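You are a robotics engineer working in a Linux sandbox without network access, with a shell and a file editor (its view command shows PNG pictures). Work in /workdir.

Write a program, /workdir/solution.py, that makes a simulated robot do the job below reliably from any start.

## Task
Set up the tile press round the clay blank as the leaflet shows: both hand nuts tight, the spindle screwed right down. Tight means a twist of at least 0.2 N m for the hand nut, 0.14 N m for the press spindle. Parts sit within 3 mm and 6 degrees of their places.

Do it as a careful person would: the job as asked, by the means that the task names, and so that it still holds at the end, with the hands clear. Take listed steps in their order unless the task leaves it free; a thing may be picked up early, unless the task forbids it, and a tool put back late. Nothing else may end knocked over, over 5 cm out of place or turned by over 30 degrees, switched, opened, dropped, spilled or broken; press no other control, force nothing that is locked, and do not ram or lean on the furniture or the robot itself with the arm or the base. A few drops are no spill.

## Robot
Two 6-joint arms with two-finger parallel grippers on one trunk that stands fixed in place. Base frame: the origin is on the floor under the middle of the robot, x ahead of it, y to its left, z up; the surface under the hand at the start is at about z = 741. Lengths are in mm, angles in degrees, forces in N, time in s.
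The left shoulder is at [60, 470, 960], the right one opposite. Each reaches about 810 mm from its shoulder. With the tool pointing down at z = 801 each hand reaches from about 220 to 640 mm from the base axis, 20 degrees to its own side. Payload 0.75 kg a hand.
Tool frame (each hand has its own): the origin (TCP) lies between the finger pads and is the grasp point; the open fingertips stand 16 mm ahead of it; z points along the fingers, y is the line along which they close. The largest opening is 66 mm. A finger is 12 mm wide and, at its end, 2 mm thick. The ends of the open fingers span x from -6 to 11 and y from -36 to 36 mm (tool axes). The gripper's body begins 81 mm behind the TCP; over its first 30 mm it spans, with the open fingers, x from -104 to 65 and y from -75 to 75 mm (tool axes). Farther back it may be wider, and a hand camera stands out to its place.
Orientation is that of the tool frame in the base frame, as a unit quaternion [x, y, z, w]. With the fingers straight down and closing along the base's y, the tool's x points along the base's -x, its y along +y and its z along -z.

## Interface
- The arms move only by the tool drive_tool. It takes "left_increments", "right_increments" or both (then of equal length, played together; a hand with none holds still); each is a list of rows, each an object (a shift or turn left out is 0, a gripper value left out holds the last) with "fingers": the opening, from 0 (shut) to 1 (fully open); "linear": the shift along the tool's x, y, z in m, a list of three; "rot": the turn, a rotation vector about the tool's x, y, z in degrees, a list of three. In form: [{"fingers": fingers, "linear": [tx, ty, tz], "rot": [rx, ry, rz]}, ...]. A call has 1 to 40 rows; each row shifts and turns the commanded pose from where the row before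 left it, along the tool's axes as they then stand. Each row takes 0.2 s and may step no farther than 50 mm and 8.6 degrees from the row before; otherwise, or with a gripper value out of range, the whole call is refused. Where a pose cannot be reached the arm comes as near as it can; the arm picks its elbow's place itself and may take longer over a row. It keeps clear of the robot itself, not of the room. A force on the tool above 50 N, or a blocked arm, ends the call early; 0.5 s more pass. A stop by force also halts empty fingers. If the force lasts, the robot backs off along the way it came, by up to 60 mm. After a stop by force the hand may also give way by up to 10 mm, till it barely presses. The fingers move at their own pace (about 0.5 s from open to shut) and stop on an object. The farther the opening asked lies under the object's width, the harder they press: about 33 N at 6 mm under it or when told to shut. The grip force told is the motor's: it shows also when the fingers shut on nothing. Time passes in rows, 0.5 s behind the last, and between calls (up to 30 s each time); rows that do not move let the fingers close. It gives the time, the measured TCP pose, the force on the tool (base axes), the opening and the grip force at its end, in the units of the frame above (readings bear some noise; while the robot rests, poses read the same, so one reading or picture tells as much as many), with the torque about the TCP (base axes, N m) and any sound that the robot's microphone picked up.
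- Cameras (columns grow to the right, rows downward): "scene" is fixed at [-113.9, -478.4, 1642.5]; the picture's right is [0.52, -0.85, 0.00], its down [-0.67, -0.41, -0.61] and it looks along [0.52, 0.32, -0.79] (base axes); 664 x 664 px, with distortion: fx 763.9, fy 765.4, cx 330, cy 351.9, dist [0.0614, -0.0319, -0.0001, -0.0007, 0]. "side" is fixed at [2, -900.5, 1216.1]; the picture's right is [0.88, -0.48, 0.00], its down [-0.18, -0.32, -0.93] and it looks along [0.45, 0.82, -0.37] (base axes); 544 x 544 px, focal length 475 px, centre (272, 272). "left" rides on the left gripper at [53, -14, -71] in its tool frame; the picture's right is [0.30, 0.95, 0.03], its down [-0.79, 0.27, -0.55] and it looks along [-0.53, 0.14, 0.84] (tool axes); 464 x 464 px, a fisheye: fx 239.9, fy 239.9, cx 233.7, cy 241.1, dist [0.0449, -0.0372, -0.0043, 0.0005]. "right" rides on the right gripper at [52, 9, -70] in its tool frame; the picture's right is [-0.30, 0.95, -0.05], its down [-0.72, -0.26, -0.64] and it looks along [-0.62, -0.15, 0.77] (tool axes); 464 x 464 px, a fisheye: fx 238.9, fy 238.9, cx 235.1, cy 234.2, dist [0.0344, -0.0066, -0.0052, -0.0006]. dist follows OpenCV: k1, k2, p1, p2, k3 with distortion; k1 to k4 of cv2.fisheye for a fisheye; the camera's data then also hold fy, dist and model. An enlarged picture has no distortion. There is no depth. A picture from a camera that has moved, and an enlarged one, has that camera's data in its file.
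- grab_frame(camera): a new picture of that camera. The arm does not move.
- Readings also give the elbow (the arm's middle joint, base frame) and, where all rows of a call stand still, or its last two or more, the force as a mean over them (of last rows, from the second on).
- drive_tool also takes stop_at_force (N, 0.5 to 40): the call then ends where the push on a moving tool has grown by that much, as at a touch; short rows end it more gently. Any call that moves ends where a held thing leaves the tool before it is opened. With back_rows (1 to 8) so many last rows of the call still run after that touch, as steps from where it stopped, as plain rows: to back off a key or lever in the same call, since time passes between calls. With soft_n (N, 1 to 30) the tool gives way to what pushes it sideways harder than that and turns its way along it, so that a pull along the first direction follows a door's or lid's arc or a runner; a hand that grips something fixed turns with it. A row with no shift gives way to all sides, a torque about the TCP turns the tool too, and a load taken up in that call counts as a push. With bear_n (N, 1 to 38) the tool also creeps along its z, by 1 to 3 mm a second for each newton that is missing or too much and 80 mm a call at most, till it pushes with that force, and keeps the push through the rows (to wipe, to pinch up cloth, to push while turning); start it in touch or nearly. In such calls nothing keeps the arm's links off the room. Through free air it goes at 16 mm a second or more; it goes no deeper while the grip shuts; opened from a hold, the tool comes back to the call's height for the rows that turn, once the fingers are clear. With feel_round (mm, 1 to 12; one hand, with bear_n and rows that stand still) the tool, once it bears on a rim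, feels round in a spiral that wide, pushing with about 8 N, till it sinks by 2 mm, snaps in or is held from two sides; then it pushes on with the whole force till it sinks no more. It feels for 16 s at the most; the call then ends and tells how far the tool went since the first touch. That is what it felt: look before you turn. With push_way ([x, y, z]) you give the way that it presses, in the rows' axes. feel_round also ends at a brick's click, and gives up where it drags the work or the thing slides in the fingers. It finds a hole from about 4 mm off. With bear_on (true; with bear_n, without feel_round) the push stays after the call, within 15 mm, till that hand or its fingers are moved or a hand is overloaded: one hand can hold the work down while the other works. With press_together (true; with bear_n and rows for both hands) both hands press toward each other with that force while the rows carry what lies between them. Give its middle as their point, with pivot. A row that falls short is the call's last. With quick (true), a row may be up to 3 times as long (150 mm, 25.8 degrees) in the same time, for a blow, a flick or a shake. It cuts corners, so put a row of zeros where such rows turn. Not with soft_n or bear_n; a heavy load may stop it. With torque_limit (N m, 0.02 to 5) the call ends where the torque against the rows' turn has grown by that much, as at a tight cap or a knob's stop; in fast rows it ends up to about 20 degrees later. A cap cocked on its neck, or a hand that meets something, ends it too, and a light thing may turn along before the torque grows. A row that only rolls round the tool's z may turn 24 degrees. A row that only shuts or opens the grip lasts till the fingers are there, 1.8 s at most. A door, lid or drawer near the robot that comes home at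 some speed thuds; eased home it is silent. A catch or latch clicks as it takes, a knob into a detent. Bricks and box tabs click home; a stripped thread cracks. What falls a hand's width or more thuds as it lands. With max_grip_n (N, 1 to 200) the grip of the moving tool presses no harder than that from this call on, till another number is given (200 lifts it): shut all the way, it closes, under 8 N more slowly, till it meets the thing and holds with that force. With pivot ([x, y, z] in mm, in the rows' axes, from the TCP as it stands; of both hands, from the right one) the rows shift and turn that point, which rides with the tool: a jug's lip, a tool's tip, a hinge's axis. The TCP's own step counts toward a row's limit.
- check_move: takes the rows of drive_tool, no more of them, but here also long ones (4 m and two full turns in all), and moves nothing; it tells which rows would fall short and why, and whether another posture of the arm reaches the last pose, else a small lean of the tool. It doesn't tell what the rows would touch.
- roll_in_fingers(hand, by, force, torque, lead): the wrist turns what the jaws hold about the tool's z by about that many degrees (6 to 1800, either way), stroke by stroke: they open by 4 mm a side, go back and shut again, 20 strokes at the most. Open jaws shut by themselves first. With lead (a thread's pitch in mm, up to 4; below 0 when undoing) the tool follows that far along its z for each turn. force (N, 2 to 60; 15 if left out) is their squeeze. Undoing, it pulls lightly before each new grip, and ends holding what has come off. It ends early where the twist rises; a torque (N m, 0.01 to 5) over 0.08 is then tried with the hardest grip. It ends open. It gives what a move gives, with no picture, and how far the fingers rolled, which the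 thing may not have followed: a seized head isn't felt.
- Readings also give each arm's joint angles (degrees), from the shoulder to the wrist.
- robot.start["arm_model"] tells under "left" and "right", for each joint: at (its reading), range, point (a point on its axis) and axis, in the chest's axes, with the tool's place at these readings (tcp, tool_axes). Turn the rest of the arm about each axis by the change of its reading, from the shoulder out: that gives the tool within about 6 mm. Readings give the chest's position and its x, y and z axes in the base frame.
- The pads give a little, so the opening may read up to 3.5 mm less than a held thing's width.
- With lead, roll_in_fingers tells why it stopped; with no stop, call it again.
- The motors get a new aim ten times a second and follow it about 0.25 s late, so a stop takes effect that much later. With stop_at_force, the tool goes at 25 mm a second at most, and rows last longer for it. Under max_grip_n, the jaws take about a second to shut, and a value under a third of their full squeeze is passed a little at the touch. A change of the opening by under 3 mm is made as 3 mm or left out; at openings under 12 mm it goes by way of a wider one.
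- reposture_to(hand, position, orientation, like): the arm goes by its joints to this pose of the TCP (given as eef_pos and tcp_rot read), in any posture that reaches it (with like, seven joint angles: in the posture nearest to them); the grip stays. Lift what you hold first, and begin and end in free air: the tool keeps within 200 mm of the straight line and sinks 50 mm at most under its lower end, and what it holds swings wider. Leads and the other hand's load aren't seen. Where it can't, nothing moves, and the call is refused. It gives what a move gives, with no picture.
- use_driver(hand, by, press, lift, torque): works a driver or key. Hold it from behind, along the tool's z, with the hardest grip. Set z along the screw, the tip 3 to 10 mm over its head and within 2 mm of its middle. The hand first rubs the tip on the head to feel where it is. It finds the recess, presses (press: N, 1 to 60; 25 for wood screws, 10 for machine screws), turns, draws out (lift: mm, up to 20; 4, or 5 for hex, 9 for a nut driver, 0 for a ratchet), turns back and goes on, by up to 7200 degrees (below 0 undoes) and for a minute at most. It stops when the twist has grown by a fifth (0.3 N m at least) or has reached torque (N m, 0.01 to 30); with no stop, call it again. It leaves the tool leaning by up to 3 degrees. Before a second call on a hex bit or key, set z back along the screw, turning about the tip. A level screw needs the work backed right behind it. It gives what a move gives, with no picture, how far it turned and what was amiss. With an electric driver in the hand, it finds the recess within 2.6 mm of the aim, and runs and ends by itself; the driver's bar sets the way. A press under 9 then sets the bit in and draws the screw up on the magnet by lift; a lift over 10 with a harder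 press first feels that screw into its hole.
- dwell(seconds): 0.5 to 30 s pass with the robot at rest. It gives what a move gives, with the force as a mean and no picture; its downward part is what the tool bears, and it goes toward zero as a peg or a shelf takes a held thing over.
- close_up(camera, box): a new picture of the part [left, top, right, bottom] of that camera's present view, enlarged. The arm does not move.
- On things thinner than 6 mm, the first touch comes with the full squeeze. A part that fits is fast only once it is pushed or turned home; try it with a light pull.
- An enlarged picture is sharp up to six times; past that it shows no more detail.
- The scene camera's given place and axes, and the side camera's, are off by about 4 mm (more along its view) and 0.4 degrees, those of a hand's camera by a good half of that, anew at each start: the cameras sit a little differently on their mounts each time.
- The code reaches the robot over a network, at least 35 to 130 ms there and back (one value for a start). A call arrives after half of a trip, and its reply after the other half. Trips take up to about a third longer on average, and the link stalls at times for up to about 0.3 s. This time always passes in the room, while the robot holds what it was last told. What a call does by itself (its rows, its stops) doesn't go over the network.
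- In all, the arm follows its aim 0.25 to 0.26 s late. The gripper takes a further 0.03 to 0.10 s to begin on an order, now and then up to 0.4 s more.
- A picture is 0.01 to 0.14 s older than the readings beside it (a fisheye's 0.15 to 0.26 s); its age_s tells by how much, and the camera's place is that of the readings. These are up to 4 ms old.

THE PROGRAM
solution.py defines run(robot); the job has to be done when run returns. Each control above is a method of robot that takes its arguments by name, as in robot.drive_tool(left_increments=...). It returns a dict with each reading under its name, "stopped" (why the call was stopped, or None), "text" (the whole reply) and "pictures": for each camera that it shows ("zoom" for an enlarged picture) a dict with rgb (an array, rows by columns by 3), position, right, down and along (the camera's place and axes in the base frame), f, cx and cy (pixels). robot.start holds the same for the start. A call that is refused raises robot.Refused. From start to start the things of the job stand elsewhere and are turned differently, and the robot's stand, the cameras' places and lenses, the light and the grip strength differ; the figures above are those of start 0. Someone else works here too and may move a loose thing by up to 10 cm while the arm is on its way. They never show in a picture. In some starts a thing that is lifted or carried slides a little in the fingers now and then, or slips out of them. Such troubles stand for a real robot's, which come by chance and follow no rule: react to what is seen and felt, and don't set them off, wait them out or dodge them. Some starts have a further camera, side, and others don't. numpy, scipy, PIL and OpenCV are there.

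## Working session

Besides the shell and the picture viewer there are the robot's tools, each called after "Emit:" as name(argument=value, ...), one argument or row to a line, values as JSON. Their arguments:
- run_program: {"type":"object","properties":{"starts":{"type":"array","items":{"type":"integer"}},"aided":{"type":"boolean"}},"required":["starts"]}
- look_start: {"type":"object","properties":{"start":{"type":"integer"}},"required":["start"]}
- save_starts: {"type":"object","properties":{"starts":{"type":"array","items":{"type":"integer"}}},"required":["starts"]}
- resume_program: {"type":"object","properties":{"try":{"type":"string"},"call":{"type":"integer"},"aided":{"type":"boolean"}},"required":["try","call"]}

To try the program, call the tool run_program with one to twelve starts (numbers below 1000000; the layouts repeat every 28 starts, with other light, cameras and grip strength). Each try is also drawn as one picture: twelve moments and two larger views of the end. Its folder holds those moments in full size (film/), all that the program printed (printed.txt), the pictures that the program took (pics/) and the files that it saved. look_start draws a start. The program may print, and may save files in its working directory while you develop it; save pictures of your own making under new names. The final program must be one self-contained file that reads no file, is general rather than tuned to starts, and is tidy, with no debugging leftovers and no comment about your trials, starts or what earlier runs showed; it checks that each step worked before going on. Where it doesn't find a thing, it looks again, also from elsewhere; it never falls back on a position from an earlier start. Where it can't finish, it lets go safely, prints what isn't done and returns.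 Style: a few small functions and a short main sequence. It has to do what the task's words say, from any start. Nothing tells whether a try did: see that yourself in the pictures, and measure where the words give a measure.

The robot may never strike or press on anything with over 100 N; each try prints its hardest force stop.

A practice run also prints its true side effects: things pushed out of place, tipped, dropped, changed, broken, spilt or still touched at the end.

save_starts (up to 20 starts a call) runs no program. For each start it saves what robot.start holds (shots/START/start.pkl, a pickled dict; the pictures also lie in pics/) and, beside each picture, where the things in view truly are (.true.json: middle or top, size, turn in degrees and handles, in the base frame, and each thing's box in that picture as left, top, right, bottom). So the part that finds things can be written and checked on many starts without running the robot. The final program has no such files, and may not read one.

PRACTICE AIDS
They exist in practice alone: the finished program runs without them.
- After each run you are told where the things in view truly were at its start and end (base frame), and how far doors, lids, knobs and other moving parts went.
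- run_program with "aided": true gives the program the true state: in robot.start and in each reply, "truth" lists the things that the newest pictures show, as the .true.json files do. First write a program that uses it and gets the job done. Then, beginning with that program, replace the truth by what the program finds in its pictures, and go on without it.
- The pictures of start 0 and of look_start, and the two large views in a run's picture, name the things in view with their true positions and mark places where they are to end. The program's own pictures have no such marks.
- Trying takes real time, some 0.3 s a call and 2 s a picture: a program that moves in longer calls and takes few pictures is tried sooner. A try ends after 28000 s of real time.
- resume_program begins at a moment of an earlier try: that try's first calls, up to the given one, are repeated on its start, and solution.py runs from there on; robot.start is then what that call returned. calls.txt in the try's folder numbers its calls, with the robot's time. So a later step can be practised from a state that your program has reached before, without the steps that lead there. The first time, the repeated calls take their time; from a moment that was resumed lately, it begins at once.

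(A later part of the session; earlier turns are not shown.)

```bash
cd /workdir && for s in 12 26; do grep -E "plan|gripped|TROUBLE|TRUTH|search [a-z]|hold" runs/022_start$s/log.txt | grep -B3 -A7 "held thing" | cut -c1-150; done; grep -h " hold " runs/022_start*/log.txt | python3 -c "
import sys,re
for l in sys.stdin:
    w=l.split(); a=float(w[3]); b=float(re.findall(r'\] ([\d.]+) \[',l)[0])
    if b>a+.1 and w[2]!='crossbar' or max(a,b)<.4: print(l.strip()[:130])"; grep -B4 -A4 TROUBLE runs/022_start7/log.txt | cut -c1-140 | grep -v snap
```

```text
208 hold pin 0.39 [-0.03 -0.06 -0.08  0.02  0.11 -0.12] 0.45 [ 0.53  0.04 -1.11 -0.07  2.93  0.21]
222 plan die 2.32 now 0.97 direct 1000.0 arm 0 via [350.    29.98 744.69] lean 40.15 40.15 w 52.21
246 gripped 51.2 52.21 32.6
248 TROUBLE the left arm was stopped: stopped in row 6 (left hand): the held thing left the tool; the commanded pose is now the measured one
248    TRUTH flower die [569.0, 38.0, 751.0] 97.0 0 [745.0, 757.0] {}
267 search die 150 0.49
267 plan die 2.5 now 0.97 direct 1000.0 arm 0 via [380.01   0.   744.61] lean 40.06 40.06 w 52.21
283 gripped 51.2 52.21 33.1
286 hold die 0.67 [-0.27  0.12  0.17 -0.15  0.05  0.04] 0.67 [-0.46  0.24  0.46 -0.54  0.02 -0.26]
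296 hold die 0.61 [ 0.11 -0.13 -0.06  0.16  0.17 -0.32] 0.61 [ 0.14 -0.17 -0.12  0.33  0.25 -0.21]
304 plan die 0.19 now 0.18 direct 0.19 arm 1 goal [ 471.65 -205.16  764.68] lean 4.98 4.86 w 52.21
73 found spindle holder 0.81
73 plan mould 0.09 now 0.03 direct 0.09 arm 0 goal [350.   -14.99 744.6 ] lean 9.91 9.91 w 52.58
122 gripped 52.1 52.58 33.0
124 TROUBLE the left arm was stopped: stopped in row 7 (left hand): the held thing left the tool; the commanded pose is now the measured one
124    TRUTH tile mould [464.0, 252.0, 757.0] 4.0 0 [747.0, 766.0] {}
140 search mould 150 0.63
140 plan mould 0.09 now 0.03 direct 0.09 arm 0 goal [350.   -15.   744.54] lean 9.99 9.99 w 52.58
158 gripped 52.1 52.58 32.9
161 hold mould 0.63 [-0.04 -0.25 -0.15 -0.14  0.09 -0.13] 0.64 [-0.16 -0.01  0.43 -0.08 -0.99  0.03]
171 hold mould 0.55 [ 0.    0.45  0.1   0.11 -0.   -0.05] 0.6 [ 0.99  0.36  0.07  0.3  -1.29  0.49]
227 search base 150 0.64
--
657 plan crossbar 1.21 now 0.05 direct 1000.0 arm 1 via [364.99 -74.99 744.68] lean 10.09 10.09 w 30.04
682 gripped 29.8 30.04 33.0
685 hold crossbar 0.92 [-0.05 -0.26  0.01 -0.09 -0.08  0.03] 0.92 [-0.06 -0.25  0.03 -0.14 -0.1   0.03]
688 TROUBLE the right arm was stopped: stopped in row 9 (right hand): the held thing left the tool; the commanded pose is now the measured one
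688    TRUTH press crossbar [390.0, -67.0, 756.0] -90.0 0 [747.0, 765.0] {}
704 search crossbar 150 0.8
704 plan crossbar 0.49 now 0.43 direct 0.49 arm 0 goal [446.48 230.88 835.44] lean 14.88 14.93 w 30.04
726 gripped 29.8 30.04 32.9
729 hold crossbar 0.82 [ 0.32  0.13 -0.53  0.02 -0.34 -0.16] 0.84 [ 0.4  -0.   -1.04  0.   -0.41 -0.12]
733 hold crossbar 0.78 [ 0.05 -0.02 -0.19  0.02 -0.31  0.12] 0.77 [ 0.04 -0.04 -0.34  0.01 -0.35  0.12]
747 plan nut 0.91 now 0.03 direct 1000.0 arm 1 via [365.     0.   744.53] lean 10.03 10.03 w 26.01
151 hold punch 0.31 [-0.32 -0.21 -0.06  0.15  0.07 -0.12] 0.74 [-0.5  -0.35 -1.15  0.13  1.51 -1.45]
156 hold punch 0.2 [ 0.08 -0.06  0.02 -0.02 -0.05 -0.07] 0.72 [ 0.21 -0.04  4.67 -0.5  -2.86 -2.89]
517 hold clay 0.69 [ 0.23 -0.07 -0.34  0.07 -0.15  0.04] 0.79 [ 0.63 -0.12 -1.5  -0.45  0.31 -0.01]
681 hold nut 0.46 [ 0.24  0.04  0.12  0.15  0.03 -0.3 ] 0.69 [-0.33 -0.06  2.17  0.1   0.68 -0.28]
342 hold die 0.54 [-0.06 -0.12  0.36 -0.05 -0.86  0.56] 0.68 [-0.36 -0.08  1.61  0.17 -3.44  0.26]
507 hold punch 0.36 [ 0.    0.03  0.05 -0.15 -0.03 -0.25] 0.57 [-0.35 -0.23  4.52  0.16  0.03 -1.58]
323 hold pin 0.31 [-0.43  0.17 -0.06  0.28 -0.02 -0.43] 0.43 [-0.3   0.09 -1.44  0.   -0.83  0.  ]
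363 hold pin 0.39 [-0.31  0.32 -0.05 -0.1  -0.02  0.12] 0.39 [ 0.26  0.25 -2.25 -0.42  0.06  0.31]
456 hold mould 0.42 [-0.15  0.19 -0.18  0.01 -0.15  0.49] 0.74 [-0.92  0.27 -1.9   0.21 -1.01  0.4 ]
492 hold clay 0.33 [ 0.6   0.12  0.04  0.06 -0.09 -0.18] 0.81 [-2.13  0.21 -2.45  0.14  0.87 -0.28]
208 hold pin 0.35 [ 0.04  0.08  0.03 -0.19 -0.08  0.27] 0.34 [-0.29  0.22  1.13 -0.31  0.79  0.25]
809 hold spindle 0.42 [ 0.13  0.06 -0.05 -0.1  -0.01  0.39] 0.55 [ 3.56  0.03 -4.27 -0.18 -0.12  0.46]
559 hold clay 0.65 [ 0.2   0.19 -0.46 -0.12 -0.16 -0.07] 0.81 [ 0.4   0.1  -1.12  0.11 -2.17  0.23]
638 hold punch 0.43 [-0.24  0.36 -0.03  0.04  0.15 -0.46] 0.72 [-1.55  0.26  7.75 -0.22 -0.51 -0.5 ]
647 hold punch 0.39 [-0.03  0.05 -0.11  0.05 -0.34  0.67] 0.58 [ 0.43 -0.06  2.16  0.54  0.72 -1.1 ]
1135 hold spindle 0.26 [ 0.03 -0.    0.07 -0.    0.14 -0.04] 0.29 [-10.22  -0.01   5.76   0.06 -11.95  -0.01]
172 hold pin 0.29 [-0.4  -0.   -0.05  0.18  0.05 -0.13] 0.43 [-1.49  0.22  2.74 -0.18 -1.78  0.04]
372 hold clay 0.28 [-0.27  0.16 -0.02  0.09 -0.   -0.22] 0.79 [-0.19 -0.01  4.71 -0.15 -0.98 -0.11]
515 hold nut 0.22 [ 0.29  0.13  0.06  0.01 -0.01  0.44] 0.69 [ 0.9  -0.14  3.96 -0.02  3.78 -0.07]
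849 hold spindle 0.35 [-0.11  0.   -0.02 -0.03  0.    0.7 ] 0.48 [ 0.66 -0.35 -7.72  0.01  4.89  0.22]
859 hold spindle 0.13 [-0.12  0.11  0.    0.   -0.   -0.14] 0.44 [ 4.63  0.    3.61 -0.   -1.49  0.01]
303 hold die 0.49 [-0.2  -0.11  0.19  0.05 -0.98  0.15] 0.71 [-0.22 -0.21  1.37  0.13 -3.61 -0.11]
397 hold clay 0.62 [ 0.61  0.25  0.03 -0.1   0.37 -0.22] 0.77 [ 1.27  0.19 -0.6   0.34  2.71 -0.06]
402 hold clay 0.37 [ 0.32  0.15  0.07  0.08 -0.03  0.31] 0.77 [-0.69 -0.03  2.76 -0.1  -6.71  0.18]
473 hold punch 0.62 [ 0.1   0.07 -0.01  0.09 -0.16  0.14] 0.74 [ 0.74  0.38 -1.43 -0.55  0.25  0.02]
981    lower [ -6.86   7.36 -10.53   0.59  -0.37   0.86]
982    lower [ -6.86   7.36 -10.53   0.59  -0.37   0.86]
987 locate spindle 0.12 [-2.11 -2.77 -0.21  0.    0.   -2.86]
987 TROUBLE the spindle did not stay where it was laid
987    TRUTH press spindle [391.0, 19.0, 747.0] 155.0 73 [705.0, 790.0] {}
1008 search spindle 150 0.61
1008 plan spindle 1.93 now 0.06 direct 7.29 arm 0 via [431.32 275.61 736.4 ] lean 14.55 14.55 w 46.68Traceback (most recent call last):
  File "<string>", line 4, in <module>
    w=l.split(); a=float(w[3]); b=float(re.findall(r'\] ([\d.]+) \[',l)[0])
                   ~~~~~^^^^^^
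ValueError: could not convert string to float: 'fingers'
```

```bash
cd /workdir && wc -l src/*.py dev/*.py && cat src/10_geometry.py src/20_shapes.py src/30_view.py
```

```text
    78 src/10_geometry.py
   107 src/20_shapes.py
   148 src/30_view.py
   213 src/40_arm.py
    86 src/45_parts.py
   102 src/50_calibrate.py
   138 src/60_detect.py
   164 src/70_bench.py
    87 src/75_plan.py
   114 src/80_handle.py
   120 src/85_base.py
   125 src/88_press.py
    33 src/90_main.py
    80 dev/exp_common.py
    55 dev/hooks.py
    15 dev/maps.py
    38 dev/models.py
    11 dev/mont.py
    44 dev/off.py
    13 dev/plot.py
     9 dev/sm.py
    13 dev/st.py
    17 dev/st2.py
    19 dev/st3.py
     2 dev/sub.py
    16 dev/t_cal.py
    25 dev/t_det.py
    26 dev/t_model.py
    14 dev/t_model2.py
    45 dev/t_plan.py
    12 dev/t_rep.py
    19 dev/tab.py
     5 dev/tr.py
    25 dev/x_drag.py
    25 dev/x_fric.py
    17 dev/x_guard.py
    25 dev/x_ins.py
    27 dev/x_nut.py
    35 dev/x_rep.py
    30 dev/x_spin.py
    20 dev/x_survey.py
  2197 total
from contextlib import suppress
from itertools import product, repeat

import cv2
import numpy as np
from scipy.spatial import ConvexHull
from scipy.spatial.distance import cdist
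from scipy.spatial.transform import Rotation

inv, norm = np.linalg.inv, np.linalg.norm
X, Y, Z = np.eye(3)
DEBUG = {}  #DEV


# ---------------------------------------------------------------- poses (4 x 4; mm and degrees)

def pose(place=(0, 0, 0), axes=np.eye(3)):
    result = np.eye(4)
    result[:3, :3], result[:3, 3] = axes, place
    return result


def turn(vector):
    return cv2.Rodrigues(np.radians(np.asarray(vector, float)))[0]


def turn_vector(axes):
    return Rotation.from_matrix(axes[:3, :3]).as_rotvec(degrees=True)


def shift(x=0.0, y=0.0, z=0.0):
    return pose((x, y, z))


def spin(angle, axis=Z):
    return pose(axes=turn(axis * angle))


def apply(frame, points):
    return np.asarray(points) @ frame[:3, :3].T + frame[:3, 3]


def nudged(frame, step):
    """The frame shifted by step[:3] and turned about its own origin by step[3:6]."""
    return pose(frame[:3, 3] + step[:3], turn(step[3:6]) @ frame[:3, :3])


def gap(goal, frame):
    """The step that nudges the frame onto the goal."""
    return np.r_[goal[:3, 3] - frame[:3, 3], turn_vector(goal[:3, :3] @ frame[:3, :3].T)]


def between(start, goal, share):
    return nudged(start, gap(goal, start) * share)


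def heading(vector):
    return np.degrees(np.arctan2(vector[1], vector[0]))


def tilt(frame):
    return np.degrees(np.arccos(np.clip(frame[2, 2], -1, 1)))


def levelled(frame):
    """The pose set upright, where it is nearly so."""
    return pose(frame[:3, 3]) @ spin(heading(frame[:3, 0])) if tilt(frame) < 6 else frame


def unit(vectors):
    return vectors / (norm(vectors, axis=-1, keepdims=True) + 1e-12)
LOGFILE = []  #DEV
def log(*words):  #DEV
    np.set_printoptions(suppress=True, linewidth=200, precision=2)  #DEV
    words = [round(float(w), 2) if isinstance(w, (float, np.floating)) else w for w in words]  #DEV
    print(int(DEBUG["t"]()) if "t" in DEBUG else "", *words, file=LOGFILE[0] if LOGFILE else None, flush=True)  #DEV
def snap(tag, view, *groups):  #DEV
    DEBUG.get("snap", lambda *a: None)(tag, view, *groups)  #DEV


# ---------------------------------------------------------------- shapes

BEVEL = 0.3


def ring(radius, x=0.0, corners=32):
    angles = (np.arange(corners) + 0.5) * 2 * np.pi / corners
    return np.c_[x + radius * np.cos(angles), radius * np.sin(angles)]


def rect(length, width, x=0.0, y=0.0):
    return np.array([[1, 1], [-1, 1], [-1, -1], [1, -1]]) * [length / 2, width / 2] + [x, y]


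def box(xs, ys, zs):
    return np.array([[x, y, z] for x in xs for y in ys for z in zs], float)


def at_height(outline, z):
    return np.c_[outline, np.full(len(outline), float(z))]


def hull(points):
    """A convex solid, as rows of outward normal and offset."""
    return np.unique(ConvexHull(points).equations.round(4), axis=0)


def prism(outline, low, high):
    outline = outline[::2] if len(outline) > 16 else outline
    return np.r_[at_height(outline, low), at_height(outline, high)]


def skin(corners, spacing):
    """Points spread over the surface of the convex solid with these corners."""
    shares = np.array([[a, b, 24 - a - b] for a in range(25) for b in range(25 - a)]) / 24
    points = (shares @ corners[ConvexHull(corners).simplices]).reshape(-1, 3)
    return np.r_[corners, points[np.unique((points / spacing).round(), axis=0, return_index=True)[1]]]


def placed(solids, frame):
    back = inv(frame)
    return [planes @ back for planes in solids]


def distance(points, solids):
    """Roughly how far each point is outside the nearest solid."""
    return np.min([(points @ s[:, :3].T + s[:, 3]).max(1) for s in solids] + [np.full(len(points), 1e3)], 0)


def hidden(points, eye, solids, inset=0.4):
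    """Which points the solids hide from the eye."""
    result = np.zeros(len(points), bool)
    for planes in solids:
        near = points @ planes[:, :3].T + planes[:, 3] + inset
        far = planes[:, :3] @ eye + planes[:, 3] + inset
        cross = near / (near - far + 1e-9)
        enter = np.where(near > 0, np.where(far > 0, 2, cross), 0).max(1)
        leave = np.where((near <= 0) & (far > 0), cross, 1).min(1)
        result |= enter < leave
    return result


def edge_samples(start, end, face_a, face_b, smooth=False, weight=1.0):
    """Points on an edge: place, direction, both faces' normals, whether it's on a curved wall, weight."""
    length = norm(end - start)
    count = max(1, int(round(min(length / 2, 2.5 * np.sqrt(length)))))
    points = start + np.outer((np.arange(count) + 0.5) / count, end - start)
    return np.c_[points, np.tile(np.r_[(end - start) / length, face_a, face_b, smooth, weight], (count, 1))]


def prism_edges(outline, low, high):
    foot, top = at_height(outline, low + BEVEL), at_height(outline, high - BEVEL)
    walls = unit(np.cross(top - np.roll(top, 1, 0), Z))
    for i, wall in enumerate(walls):
        yield edge_samples(top[i - 1], top[i], Z, wall)
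        yield edge_samples(foot[i - 1], foot[i], -Z, wall, weight=0.6)
        yield edge_samples(foot[i - 1], top[i - 1], walls[i - 1], wall, smooth=len(outline) > 8)


def mark_edges(outline, z):
    points = at_height(outline, z)
    return [edge_samples(points[i - 1], points[i], Z, Z) for i in range(len(points))]


class Shape:
    """Upright prisms (outline, low, high) with marks (outline, height) such as holes on their tops.
    Where a prism is hollow or not convex, walls gives the convex prisms that stand in for them all."""

    def __init__(self, scale, prisms, marks=(), walls=None):
        prisms, marks, walls = ([[scale * term for term in item] for item in items] for items in (prisms, marks, walls or prisms))
        self.edges = np.vstack([e for p in prisms for e in prism_edges(*p)] + [e for m in marks for e in mark_edges(*m)])
        self.pieces = [prism(*wall) for wall in walls]
        self.solids = [hull(piece) for piece in self.pieces]
        self.points = np.vstack([skin(piece, 10) for piece in self.pieces])
        self.middle = Z * self.points[:, 2].max() / 2

    def visible(self, frame, eye, blockers=()):
        """Places, directions and weights of the edge points that the eye sees."""
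        local = apply(inv(frame), eye)
        sight = unit(local - self.edges[:, :3])
        front_a, front_b = (sight * self.edges[:, 6:9]).sum(1) > 0, (sight * self.edges[:, 9:12]).sum(1) > 0
        edges = self.edges[np.where(self.edges[:, 12] > 0, front_a != front_b, front_a | front_b)]
        edges = edges[~hidden(edges[:, :3], local, self.solids)]
        edges = edges[~hidden(apply(frame, edges[:, :3]), eye, blockers)]
        return apply(frame, edges[:, :3]), edges[:, 3:6] @ frame[:3, :3].T, edges[:, 13]


# ---------------------------------------------------------------- pictures

def camera_pose(picture):
    axes = np.array([picture["right"], picture["down"], picture["along"]]).T
    return pose(picture["position"], Rotation.from_matrix(axes).as_matrix())


class View:
    """A picture from a hand's camera, with the state of the arm that took it."""

    def __init__(self, arm, picture):
        self.arm, self.joints, self.opening = arm, arm.joints(), float(arm.value("opening"))
        self.frame = arm.tool() @ arm.mount
        self.rgb, self.size = picture["rgb"], len(picture["rgb"])
        self.focal = np.array([picture["f"], picture.get("fy", picture["f"])])
        self.centre = np.array([picture["cx"], picture["cy"]])
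        self.fisheye = picture["dist"] if picture.get("model") == "fisheye" else None
        self.slopes = {}

    @property
    def eye(self):
        return self.frame[:3, 3]

    @property
    def tool(self):
        return self.frame @ inv(self.arm.mount)

    def fingers(self):
        return [s for side in JAWS for s in placed(JAWS[side], self.tool @ shift(y=side * self.opening / 2))]

    def project(self, points):
        local = (np.atleast_2d(points) - self.eye) @ self.frame[:3, :3]
        gain = 1 / np.maximum(local[..., 2], 1e-3)
        if self.fisheye is not None:
            off = np.hypot(local[..., 0], local[..., 1]) + 1e-9
            angle = np.arctan2(off, local[..., 2])
            gain = angle * np.polyval([*self.fisheye[::-1], 1], np.minimum(angle, 1.2) ** 2) / off
        return local[..., :2] * gain[..., None] * self.focal + self.centre - 0.5

    def contains(self, pixels, border=3):
        inside = np.all((pixels > border) & (pixels < self.size - 1 - border), -1)
        return inside if self.fisheye is None else inside & (norm(pixels - self.centre, axis=-1) < 0.52 * self.size)

    def pixels_per_mm(self, point):
        return self.focal[0] / norm(point - self.eye)

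    def open_area(self):
        """The pixels that the fingers leave free."""
        mask = np.ones((self.size, self.size), np.uint8)
        for piece in self.arm.hand(self.opening)[:4]:
            points = apply(self.tool, np.linspace(piece[:, None], piece, 7).reshape(-1, 3))
            cv2.fillConvexPoly(mask, cv2.convexHull(np.clip(self.project(points), -9999, 9999).astype(np.int32)), 0)
        return cv2.erode(mask, np.ones((11, 11)))

    def colours(self, grid):
        """The colours at a grid of points, and which of them are in sight."""
        pixels = self.project(grid).astype(np.float32)
        seen = self.contains(pixels) & (cv2.remap(self.open_area(), pixels, None, cv2.INTER_NEAREST) > 0)
        return cv2.remap(self.rgb, pixels, None, cv2.INTER_CUBIC), seen & (pixels[..., 1] < 0.8 * self.size)

    def slope(self, blur):
        """Colour gradients along columns and rows, in units of the picture's grain."""
        if blur not in self.slopes:
            image = np.log(cv2.GaussianBlur(self.rgb.astype(np.float32), (0, 0), blur) + 40)
            pair = [cv2.Sobel(image, cv2.CV_32F, *way) / 8 for way in ((1, 0), (0, 1))]
            grain = 1.5 * np.median(norm(pair[0][::3, ::3], axis=2)) + 0.004 / blur
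            self.slopes[blur] = [part / grain for part in pair]
        return self.slopes[blur]

    def contrast(self, pixels, normals, blur):
        """Edge strength across the normals at rows of pixels."""
        grid = pixels.astype(np.float32)
        across, down = (cv2.remap(part, grid, None, cv2.INTER_LINEAR) for part in self.slope(blur))
        a, b = normals[:, :1, None].astype(np.float32), normals[:, 1:, None].astype(np.float32)
        crossing, along = norm(across * a + down * b, axis=2), norm(down * a - across * b, axis=2)
        return np.maximum(crossing - 1.2 * along, 0)

    def outline(self, shape, frame, blockers):
        """Visible edge points of a shape: places, pixels, normals in the picture and weights."""
        points, ways, weights = shape.visible(frame, self.eye, [*blockers, *self.fingers()])
        pixels = self.project(points)
        normals = unit(self.project(points + 0.2 * ways) - pixels)[:, ::-1] * [1, -1]
        keep = self.contains(pixels)
        return points[keep], pixels[keep], normals[keep], weights[keep]


def edge_offsets(view, pixels, normals, reach):
    """For each outline point the way to the likeliest edge along its normal, and that edge's clearness."""
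    blur = 1.0 if reach < 8 else 1.6
    steps = np.arange(-np.ceil(reach) - 1, np.ceil(reach) + 2)
    profile = view.contrast(pixels[:, None] + steps[:, None] * normals[:, None], normals, blur)
    before, middle, after = profile[:, :-2], profile[:, 1:-1], profile[:, 2:]
    clear = np.where((middle >= before) & (middle > after), middle ** 2 / (middle ** 2 + 6), 0)
    best = np.arange(len(pixels)), np.argmax(clear * np.exp(-1.5 * (steps[1:-1] / reach) ** 2), 1)
    peak = 0.5 * (after - before)[best] / np.maximum((2 * middle - before - after)[best], 1e-6)
    return steps[1:-1][best[1]] + np.clip(peak, -0.5, 0.5), clear[best]


def edge_equations(view, shape, frame, blockers, pivot, reach):
    """Normal equations for the nudge about the pivot that lays the shape on the picture's edges."""
    points, pixels, normals, weights = view.outline(shape, frame, blockers)
    if len(points) < 8:
        return np.zeros((6, 6)), np.zeros(6), np.zeros(2)
    offsets, clear = edge_offsets(view, pixels, normals, reach)
    rates = np.stack([((view.project(points + 0.1 * way) - pixels) * normals).sum(1) * 10 for way in (X, Y, Z)], 1)
    rates = np.c_[rates, np.radians(np.cross(points - pivot, rates))]
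    trust = weights * clear / (1 + (offsets / (0.35 * reach)) ** 2) ** 2
    weighted = rates.T * trust / (0.5 * reach) ** 2
    return weighted @ rates, weighted @ offsets, np.array([(weights * clear * (abs(offsets) < 2)).sum(), weights.sum()])


def fit(views, members, frame, slack, reach, blockers=(), axes=np.eye(3)):
    """Fits a rigid group of (shape, pose in the group) to the views. Gives its pose and the share of edges found.
    Slack tells how far it may shift along and turn about the axes, reach how far off its edges are sought."""
    basis = np.kron(np.eye(2), axes)
    start, stiffness = frame, basis / np.square(slack, dtype=float) @ basis.T
    widest = np.clip(reach * views[0].pixels_per_mm(frame[:3, 3]), 4, 40)
    for band in np.r_[np.geomspace(widest, 3, 2 + int(1.5 * np.log(widest))), 3]:
        solids = [placed(shape.solids, frame @ local) for shape, local in members]
        terms = [edge_equations(view, shape, frame @ local, sum(solids[:i] + solids[i + 1:], list(blockers)),
                                frame[:3, 3], band) for view in views for i, (shape, local) in enumerate(members)]
        matrix, vector, (found, total) = (sum(term) for term in zip(*terms))
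        frame = nudged(frame, np.linalg.solve(matrix + stiffness, vector + stiffness @ gap(start, frame)))
    return frame, found / (total + 10)


def best_of(fits, lead):
    """The first of these fits, unless another one's score leads by so much."""
    best = max(fits, key=lambda found: found[1])
    return best if best[1] > fits[0][1] + lead else fits[0]


def edges_met(view, shape, frame, shifts, blockers):
    """For each shift of the shape, the share of its outline that lies on edges of the picture."""
    points, _, normals, weights = (values[::len(values) // 120 + 1] for values in view.outline(shape, frame, blockers))
    if len(points) < 8:
        return np.zeros(len(shifts))
    contrast = view.contrast(view.project(points[:, None] + shifts), normals, 1.6)
    return weights @ (contrast ** 2 / (contrast ** 2 + 20)) / (weights.sum() + 10)


def slide(views, shape, frames, shifts, blockers=()):
    """Of these poses, each tried with all these shifts, the one at which the shape meets the most edges."""
    scores = np.array([sum(edges_met(view, shape, frame, shifts, blockers) for view in views) for frame in frames])
    k, i = np.unravel_index(scores.argmax(), scores.shape)
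    return pose(shifts[i]) @ frames[k]
```

```bash
cd /workdir && cat src/40_arm.py src/45_parts.py src/50_calibrate.py
```

```text
# ---------------------------------------------------------------- arms

UPPER_ARM, FOREARM, HAND = np.array([59.55, 0, 300]), 300.0, 199.7
LOW_STOP = np.array([-175, -104, 22, -175, 8, -175]) + 2.0
HIGH_STOP = np.array([175, 70, 178, 175, 126, 175]) - 2.0
DOWN = spin(180, Y)
TIP = shift(4.4, 0, 16.3)
WIDE_OPEN = 66.0
FINGER = np.r_[box((-0.4, 9.2), (0, 1.8), [16.4]), box((-19.6, 19.6), (5.4, 22), [-38])]
JAW = [FINGER, box((-24, 25), (6, 23), (-38, -81))]
JAWS = {side: [hull(piece * [1, side, 1]) for piece in JAW] for side in (1, -1)}
PALM = [np.r_[box((-19, 19), (-75, 75), (-81, -105)), box((-33, 33), (-75, 75), (-92, -100))],
        box((-35, 28), (-30, 30), (-100, -225)), box((-108, -35), (-26, 26), (-96, -145))]


def forward(joints):
    """The tool's pose, from the shoulder."""
    upper = turn(Z * joints[0]) @ turn(Y * joints[1])
    lower = upper @ turn(Y * joints[2])
    axes = lower @ turn(Z * joints[3]) @ turn(Y * joints[4]) @ turn(Z * joints[5])
    return pose(upper @ UPPER_ARM + lower[:, 2] * FOREARM + axes[:, 2] * HAND, axes)


def backward(frames):
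    """The joint angles for tool poses given from the shoulder, whatever their stops."""
    wrist, upper = frames[..., :3, 3] - frames[..., :3, 2] * HAND, norm(UPPER_ARM)
    span = np.clip(norm(wrist, axis=-1), 10, upper + FOREARM - 1e-3)
    crank, waist = np.arctan2(UPPER_ARM[0], UPPER_ARM[2]), np.arctan2(wrist[..., 1], wrist[..., 0])
    lift = np.arccos(unit(wrist)[..., 2]) - np.arccos((upper ** 2 + span ** 2 - FOREARM ** 2) / (2 * upper * span))
    bend = np.arccos((span ** 2 - upper ** 2 - FOREARM ** 2) / (2 * upper * FOREARM))
    axes = Rotation.from_euler("YZ", -np.stack([lift + bend, waist], -1)).as_matrix() @ frames[..., :3, :3]
    return np.degrees(np.stack([waist, lift - crank, bend + crank, np.arctan2(axes[..., 1, 2], axes[..., 0, 2]),
                                np.arccos(np.clip(axes[..., 2, 2], -1, 1)),
                                np.arctan2(axes[..., 2, 1], -axes[..., 2, 0])], -1))


def rows_between(start, goal):
    """Rows of drive_tool that lead from one commanded pose to another."""
    step = gap(goal, start)
    count = int(max(norm(step[:3]) / 48, norm(step[3:]) / 8.4)) + 1
    frames = [between(start, goal, k / count) for k in range(count + 1)]
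    moves = [inv(a) @ b for a, b in zip(frames, frames[1:])]
    return [{"linear": (move[:3, 3] / 1000).tolist(), "rot": turn_vector(move).tolist()} for move in moves]


def straight(start, goal, pace):
    """The poses on a straight way at so many mm a row."""
    count = int(max(norm(gap(goal, start)[:3]) / pace, norm(gap(goal, start)[3:]) / 6)) + 1
    return [between(start, goal, k / count) for k in range(1, count + 1)]


def drag(joints, ways):
    """By how much friction makes each joint's reading differ from its command, given the way it last went."""
    reach = norm(forward(joints)[:2, 3])
    return np.where(ways > 0, [-0.12, -0.4, -0.2, -0.1, -0.15, -0.12], [0.12, 0.0025 * reach, 0.3, 0.1, 0.15, 0.12])


class Trouble(Exception):
    """A step did not work."""


class Stopped(Trouble):
    """The robot ended a move early."""


class Lost(Exception):
    """The job cannot go on."""


class Arm:
    """One arm. Poses are true ones: the readings, corrected by trim (joints, shoulder's place, camera's turn)."""

    def __init__(self, robot, side):
        self.robot, self.side, self.reply, self.rested = robot, side, robot.start, False
        self.sign = 1 if side == "left" else -1
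        self.shoulder = np.add(robot.start["chest position"], robot.start["arm_model"][side]["point"][1])
        self.lens = robot.start["pictures"][side]
        self.aim = self.reading()
        self.bracket = inv(self.aim) @ camera_pose(self.lens)
        self.trim, self.ways = np.zeros(12), np.ones(6)
        self.calibrated, self.load, self.hold = False, None, None

    @property
    def mount(self):
        """The camera's pose in the tool's frame."""
        return pose(axes=turn(self.trim[9:])) @ self.bracket

    def value(self, name):
        return np.array(self.reply[f"{self.side}_{name}"])

    def reading(self):
        return pose(self.value("eef_pos"), Rotation.from_quat(self.value("tcp_rot")).as_matrix())

    def joints(self, read=None):
        return backward(pose(-self.shoulder) @ (self.reading() if read is None else read))

    def tool(self, joints=None):
        joints = self.joints() if joints is None else joints
        return pose(self.shoulder + self.trim[6:9]) @ forward(joints + self.trim[:6])

    def solve(self, frames):
        """The joint readings at which the tool has these poses."""
        return backward(pose(-self.shoulder - self.trim[6:9]) @ frames) - self.trim[:6]

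    def leeway(self, frames):
        """How many degrees the joints stay off their stops at these poses."""
        joints = self.solve(frames)
        return np.minimum(joints + np.minimum(self.trim[:6], 0) - LOW_STOP, HIGH_STOP - joints).min(-1)

    def hand(self, opening):
        """The corners of the hand's convex pieces, in the tool's frame."""
        jaws = [(piece + Y * opening / 2) * [1, side, 1] for piece in JAW for side in (1, -1)]
        return jaws + PALM + [apply(self.mount, box((-9, 9), (-9, 9), (-17, -1)))]

    def hand_points(self, opening):
        return np.vstack([skin(piece, 6 if k < 2 else 11) for k, piece in enumerate(self.hand(opening))])

    def send(self, rows, aim, **options):
        """Plays rows that end at the commanded pose aim."""
        self.rested = False
        for first in range(0, len(rows), 40):
            self.reply = self.robot.drive_tool(**{f"{self.side}_increments": rows[first:first + 40]}, **options)
            if self.reply["stopped"]:
                self.aim = self.reading()
                raise Stopped(f"the {self.side} arm was stopped: {self.reply['stopped']}")
        self.aim = aim
        DEBUG.get("trace", lambda *a: None)(self, rows)  #DEV

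    def follow(self, frames, **options):
        """Goes through these poses, commanding each joint ahead by its lag."""
        rows, aim, joints = [], self.aim, self.joints()
        for frame in frames:
            before, joints = joints, self.solve(self.within_reach(frame))
            self.ways = np.where(abs(joints - before) > 0.05, np.sign(joints - before), self.ways)
            ahead = self.command(joints)
            rows, aim = rows + rows_between(aim, ahead), ahead
        self.send(rows, aim, **options)

    def command(self, joints):
        return pose(self.shoulder) @ forward(joints - drag(joints, self.ways))

    def within_reach(self, frame):
        """The pose, drawn towards the shoulder as far as the arm's length needs."""
        inward = unit((self.shoulder - apply(frame, -Z * HAND)) * [1, 1, 0])
        for step in range(0, 100, 2):
            if self.leeway(pose(inward * step) @ frame) > -1.5:
                return pose(inward * step) @ frame
        raise Trouble(f"the {self.side} arm cannot reach {frame[:3, 3].round()}")

    def route(self, start, goal):
        """The poses on a way by the joints, one for each row."""
        ends = self.solve(start), self.solve(goal)
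        frames = [self.tool(joints) for joints in np.linspace(*ends, 13)]
        rows = 12 * max(max(norm(gap(b, a)[:3]) / 36, norm(gap(b, a)[3:]) / 7.5) for a, b in zip(frames, frames[1:]))
        return [self.tool(joints) for joints in np.linspace(*ends, int(rows) + 2)]

    def go(self, frames, trust=1.0):
        """A move through free air, from which the arm learns how far it comes to rest off its command."""
        self.follow(frames)
        self.aim = between(self.aim, self.command(self.joints()), trust)

    def line(self, goal, pace=15.0, **options):
        self.follow(straight(self.tool(), goal, pace), **options)

    def descent(self, goal, height):
        """A way straight down to a pose from at least this height: shorter moves stick and jump."""
        top = shift(z=max(height, self.tool()[2, 3] - goal[2, 3] - 6)) @ goal
        return straight(self.tool(), top, 10) + straight(top, goal, 4.5)

    def lower(self, goal, tolerance):
        """Comes down to a pose through free air, and does so again while the fingertips land too far off."""
        for _ in range(4):
            self.go(self.descent(goal, 12), 0.7)
            miss = gap(goal @ TIP, self.tool() @ TIP)
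            log("   lower", miss)  #DEV
            if norm(miss[:3] * [1, 1, 0.5]) < tolerance:
                return

    def bear(self, force, seconds=0.2, **options):
        """Presses straight down with this force."""
        with suppress(Stopped):
            self.send([{} for _ in range(round(seconds * 5))], self.aim, bear_n=force, push_way=(-self.tool()[2, :3]).tolist(), **options)
        self.aim = self.reading()

    def roll(self, angle, pace=22.5, **options):
        """Turns the hand about its own axis, clockwise as seen from the wrist. Tells whether it went all the way."""
        count = int(np.ceil(abs(angle) / pace))
        with suppress(Stopped):
            self.send([{"rot": [0, 0, float(angle) / count]} for _ in range(count)], self.aim @ spin(angle), **options)
            return True
        return False

    def grip(self, opening, force=200):
        self.send([{"fingers": min(1.0, float(opening) / WIDE_OPEN)}], self.aim, max_grip_n=force)
        return float(self.value("opening"))

    def look(self, points=None):
        """A picture from the hand's camera: the whole of it, or the part round these points."""
        if not self.rested:
            self.reply, self.rested = self.robot.dwell(seconds=0.5), True
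        if points is None:
            return View(self, self.robot.grab_frame(camera=self.side)["pictures"][self.side])
        wide = View(self, self.lens)
        pixels = np.clip(wide.project(points), 0, wide.size)
        half = int(np.clip(np.ptp(pixels, axis=0).max() / 2 + 1, wide.size / 11, wide.size / 2))
        x, y = (int(c) for c in np.clip((pixels.min(0) + pixels.max(0)) / 2, half, wide.size - half))
        reply = self.robot.close_up(camera=self.side, box=[x - half, y - half, x + half, y + half])
        return View(self, reply["pictures"]["zoom"])

    def rest_pose(self):
        return self.tool(np.array([10.0 * self.sign, -30, 120, 0, 90, 0]))


# ---------------------------------------------------------------- the parts (sizes at a scale of 1)

HOLES, POSTS = (-38.0, 38.0), (-75.0, 75.0)
PLATE_TOP, POST_TOP, STUD_TOP, PIN_FOOT, PIN_LENGTH = 20.3, 96.0, 124.5, 7.5, 46.0
PINS_IN_HOLDER = box((-20, 20), [0], [4.5])
PETALS = [((ring(1, corners=12) * [7.3, 3.6] + [12, 0]) @ turn(Z * angle)[:2, :2], 13) for angle in range(0, 360, 45)]
SHAPES = {
    "base": ([(rect(200, 100), 0, PLATE_TOP)] + [(ring(9, x), PLATE_TOP, POST_TOP) for x in POSTS]
             + [(ring(4, x, 16), POST_TOP, STUD_TOP) for x in POSTS], [(ring(4.2, x), PLATE_TOP) for x in HOLES]),
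    "crossbar": ([(rect(190, 32), 0, 15.3), (ring(12), 15.3, 19)], [(ring(6.4), 19)] + [(ring(4.7, x), 15.3) for x in POSTS]),
    "punch": ([(rect(45.2, 45.2), 0, 9.6), (ring(11), 9.6, 28)],),
    "mould": ([(rect(100, 56), 0, 20)], [(rect(46.8, 46.8), 20)] + [(ring(4.65, x), 20) for x in HOLES],
              [(rect(27, 56, x), 0, 20) for x in (-36.5, 36.5)] + [(rect(46, 5, 0, y), 0, 20) for y in (-25.5, 25.5)]),
    "pin holder": ([(rect(80, 44), 0, 20)], [(ring(5.2, x), 20) for x in (-20, 20)]),
    "clay": ([(rect(43, 43), 0, 11)],),
    "spindle holder": ([(rect(70, 70), 0, 40)],),
    "die": ([(rect(100, 56), 0, 9), (rect(45, 45), 9, 13)], PETALS + [(ring(4.65, x), 9) for x in HOLES]),
    "spindle": ([(ring(3, corners=16), 0, 3), (ring(5.5), 3, 44.2), (ring(9.8), 44.2, 47.5), (ring(6.7), 47.5, 64), (ring(24.3), 64, 79)],),
    "nut": ([(ring(9), 0, 2.5), (ring(15, corners=8), 2.5, 16)], [(ring(4.35), 16)]),
    "pin": ([(ring(3.2, corners=16), 0, 1.2), (ring(4), 0.7, 45.3), (ring(3.2, corners=16), 44.8, PIN_LENGTH)],),
}
# Against the table's colour, as logarithms: brightness, red less green, green less blue; then their spreads.
TEAL, WOOD = ((-0.75, -0.35, -0.1), (0.35, 0.15, 0.2)), ((-0.5, 0.19, 0.3), (0.3, 0.1, 0.2))
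BLACK, STEEL = ((-1.4, 0, -0.04), (0.5, 0.12, 0.15)), ((-0.6, 0, -0.03), (0.35, 0.1, 0.12))
COLOURS = {"base": TEAL, "crossbar": TEAL, "pin holder": WOOD, "spindle holder": WOOD, "nut": BLACK, "spindle": BLACK,
           "punch": ((-1, 0.92, 0.1), (0.4, 0.28, 0.5)), "clay": ((-0.5, 0.42, 0.15), (0.3, 0.16, 0.25)), "pin": STEEL,
           "die": ((-0.05, 0.03, 0.07), (0.25, 0.08, 0.1)), "mould": ((-0.35, 0, -0.05), (0.25, 0.08, 0.12))}
# The ways in which a part may lie, as turns about its y axis; the usual one comes first.
RESTS = {"spindle": (73,), "spindle holder": (0, 90), "pin": (90,)}
# How many ways round its z axis a part looks the same.
FOLDS = {"clay": 4, "punch": 4, "spindle holder": 4, "nut": 8, "spindle": 24, "pin": 12}
# Where the fingertips take a part: x and z on it, the spot on the fingers (x, z), its width, the ways round, and
# whether that grip is firm enough to put the part into the press.
ROUND, BOTH_WAYS, CROSSWISE = range(0, 360, 15), (0, 180), (90, 270)
ASKEW = [way + angle for way in BOTH_WAYS for angle in range(-45, 46, 15)]
GRIPS = {"pin": [(0, 31, (0, -2), 8, ROUND[::2], True)], "clay": [(0, 6, (0, 0), 43, ROUND[::6], True)],
         "punch": [(0, 18, (0, -3), 22, ROUND, True)], "crossbar": [(0, 6, (0, 0), 32, BOTH_WAYS, True)],
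         "die": [(0, 3.5, (x, 0), 56, BOTH_WAYS, True) for x in (0, 8)] + [(0, 9.3, (0, 0), 45, CROSSWISE, False)],
         "mould": [(0, 10, (x, 0), 56, BOTH_WAYS, True) for x in (0, 8)] + [(x, 10, (0, 0), 27, CROSSWISE, False) for x in (-36.5, 36.5)],
         "nut": [(0, 7, (-3.5, 0), 27.7, ROUND[::3], True)], "base": [(x, 54, (0, -22), 18, ROUND, False) for x in POSTS],
         "spindle": [(0, 71, (-2, -3), 48, ASKEW, True), (0, 34, (0, -4), 11, ASKEW, False)]}
SQUEEZE = {"clay": 4.0}


class Part:
    """A thing on the table. Once it is in the press, place is its pose in the base's frame."""

    def __init__(self, kind, scale, frame=None):
        self.kind, self.scale, self.frame, self.place, self.known_grasps = kind, scale, frame, None, None
        self.shape = Shape(scale, *SHAPES[kind])
        self.alone = [(self.shape, np.eye(4))]
        self.twins = [spin(angle) for angle in range(0, 360, 360 // FOLDS.get(kind, 2))]
        self.rests = [self.lying(spin(angle, Y)) for angle in RESTS.get(kind, (0,))]

    def lying(self, axes):
        """The pose with these axes that has the middle over the origin and the lowest point at height 0."""
        return shift(*-apply(axes, self.shape.middle)[:2], -apply(axes, self.shape.points)[:, 2].min()) @ axes

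    @property
    def middle(self):
        return apply(self.frame, self.shape.middle)

    @property
    def points(self):
        return apply(self.frame, self.shape.points)

    @property
    def solids(self):
        return placed(self.shape.solids, self.frame)

    def grasps(self, arm):
        """The tool's poses, in the part's frame, in which the hand can take it; the width and firmness of each."""
        if self.known_grasps is None:
            found, attitudes = [], np.array([np.eye(4)] + self.rests)
            for x, z, spot, width, yaws, firm in GRIPS[self.kind]:
                hand, pinch = arm.hand_points(width * self.scale + 9), TIP @ shift(spot[0], 0, spot[1])
                for yaw, lean in product(yaws, range(-180, 180, 5)):
                    corner = Z * 4.8 * abs(np.sin(np.radians(lean))) * (spot[1] == 0)
                    frame = pose(self.scale * (X * x + Z * z) + corner) @ spin(yaw) @ spin(lean, Y) @ DOWN @ inv(pinch)
                    if (attitudes @ frame)[:, 2, 2].min() < -0.45:
                        room = distance(apply(frame, hand), self.shape.solids)
                        found += [(frame, width * self.scale, firm)] * all(room > 0.04 * (TIP[2, 3] - hand[:, 2]))
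            self.known_grasps = [np.array(column) for column in zip(*found)]
        return self.known_grasps


# ---------------------------------------------------------------- calibration

NOMINAL_TABLE = 741.0
FINGERTIPS = box((0, 10), (-40, 40), (-10, 20))
FINGER_EDGES = [((-0.43, -0.16, 16.07), (-22.46, 5.91, -46.05)), ((-0.43, -0.16, 16.07), (9.23, 0, 16.67)),
                ((9.23, 0, 16.67), (23.57, 8.07, -58.96)), ((8.94, 1.78, 16.76), (15.84, 15.89, -16.5))]


class OpenFingers:
    """The edges of the open fingers, to be fitted like a shape."""

    def __init__(self, opening):
        self.solids = []
        self.edges = np.vstack([edge_samples(*((np.array(ends) + Y * opening / 2) * [1, side, 1]), Z, Z)
                                for ends in FINGER_EDGES for side in (1, -1)])

    def visible(self, frame, eye, blockers):
        return apply(frame, self.edges[:, :3]), self.edges[:, 3:6] @ frame[:3, :3].T, self.edges[:, 13]


def calibrate_camera(view):
    """Finds where the camera truly sits on its hand, from the fingers in its picture."""
    fingers, shifts = OpenFingers(view.opening), box(np.arange(-7, 7.1, 0.7), np.arange(-7, 7.1, 0.7), range(-10, 11))
    rough = slide([view], fingers, [view.tool], shifts @ view.tool[:3, :3].T)
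    found, score = fit([view], [(fingers, np.eye(4))], rough, [2, 2, 2, 0.02, 0.02, 0.02], 1.5)
    if score > 0.4:
        view.arm.bracket = pose(gap(inv(found) @ view.frame, view.arm.mount)[:3]) @ view.arm.bracket
    return score > 0.4


def ground_grid(low, high, step, z):
    xs, ys = np.meshgrid(np.arange(low[0], high[0], step), np.arange(low[1], high[1], step), indexing="ij")
    return np.stack([xs, ys, np.full(xs.shape, float(z))], -1)


def landmarks(view):
    """Distinct spots on the table: where they seem to lie, their rays in the camera's axes and their looks."""
    low = np.maximum(view.eye[:2] - 380, (180, -520))
    grid = ground_grid(low, np.minimum(view.eye[:2] + 380, (900, 700)), 1, NOMINAL_TABLE + 8)
    rgb, seen = view.colours(grid)
    grey = np.log(rgb.mean(2, dtype=np.float32) + 20)
    grey = np.clip(150 + 190 * np.arcsinh(4 * (grey - cv2.blur(grey, (71, 71)))) / 3, 0, 255).astype(np.uint8)
    seen = cv2.erode((seen & (unit(view.eye - grid)[..., 2] > 0.6)).astype(np.uint8), np.ones((13, 13)))
    spots, looks = cv2.SIFT_create(1200, contrastThreshold=0.025).detectAndCompute(grey, seen)
    places = at_height(np.reshape([spot.pt[::-1] for spot in spots], (-1, 2)) + low - 0.25, grid[0, 0, 2])
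    return places, unit(places - view.eye) @ view.frame[:3, :3], np.array([spot.angle for spot in spots]), looks


def shared_rays(first, second):
    """The rays of the landmarks that two views share."""
    (places, rays, angles, looks), (other_places, other_rays, other_angles, other_looks) = first, second
    if min(len(places), len(other_places)) < 8:
        return np.zeros((0, 6))
    unlike = cdist(looks, other_looks)
    unlike[(cdist(places, other_places) > 120) | (np.cos(np.radians(angles[:, None] - other_angles)) < 0.9)] = 999
    ranked = np.sort(unlike, 1)
    mine = np.flatnonzero((ranked[:, 0] < 0.85 * ranked[:, 1]) & (ranked[:, 0] < 330))
    theirs = unlike.argmin(1)[mine]
    if len(mine) < 8:
        return np.zeros((0, 6))
    agree = cv2.estimateAffine2D(places[mine, :2], other_places[theirs, :2], ransacReprojThreshold=7)[1].ravel() > 0
    return np.c_[rays[mine], other_rays[theirs]][agree & (agree.sum() >= 7)]


def ray_meetings(frames, pairs, rays):
    """By how much each pair of rays misses, and where they come nearest."""
    eyes = frames[pairs, :3, 3]
    a, b = (np.einsum("nij,nj->ni", frames[pairs[:, k], :3, :3], rays[:, 3 * k:3 * k + 3]) for k in (0, 1))
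    normal, baseline = np.cross(a, b), eyes[:, 1] - eyes[:, 0]
    depth = (np.cross(baseline, b) * normal).sum(1) / (normal ** 2).sum(1)
    return (baseline * unit(normal)).sum(1), eyes[:, 0] + a * depth[:, None]


def calibrate_arms(arms, views):
    """Trims the joints' offsets till the views agree. Gives the table's rough height."""
    for view in views:
        view.frame = view.arm.tool(view.joints) @ view.arm.mount
    marks = [landmarks(view) for view in views]
    shared = {(i, j): shared_rays(marks[i], marks[j]) for i in range(len(views)) for j in range(i)
              if norm(views[i].eye - views[j].eye) > 40}
    pairs, rays = np.array([pair for pair in shared for _ in shared[pair]]), np.vstack(list(shared.values()))
    if len(rays) < 60:
        raise Trouble("the cameras show too little to calibrate the arms by")

    def frames(trims):
        for arm, trim in zip(arms, trims.reshape(2, -1)):
            arm.trim = trim
        return np.array([view.arm.tool(view.joints) @ view.arm.mount for view in views])

    trims, stiffness = np.zeros(24), np.diag(1 / np.tile([2] * 6 + [2] * 3 + [0.25] * 3, 2) ** 2)
    for scale in (20, 10, 6, 4, 2, 1.5, 1, 1, 1):
        miss, places = ray_meetings(frames(trims), pairs, rays)
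        rates = np.array([ray_meetings(frames(trims + step), pairs, rays)[0] - miss for step in np.eye(24) / 1e3]) * 1e3
        weighted = rates * 0.25 / (scale ** 2 + miss ** 2)
        trims = trims - np.linalg.solve(weighted @ rates.T + stiffness, weighted @ miss + stiffness @ trims)
    for view, frame in zip(views, frames(trims)):
        view.frame = frame
    DEBUG.update(miss=miss, pairs=pairs)  #DEV
    levels = NOMINAL_TABLE + np.arange(-16, 16.1, 0.5)
    return levels[np.exp(-((places[abs(miss) < 1.5, 2:] - levels) / 2.5) ** 2).sum(0).argmax()]
```

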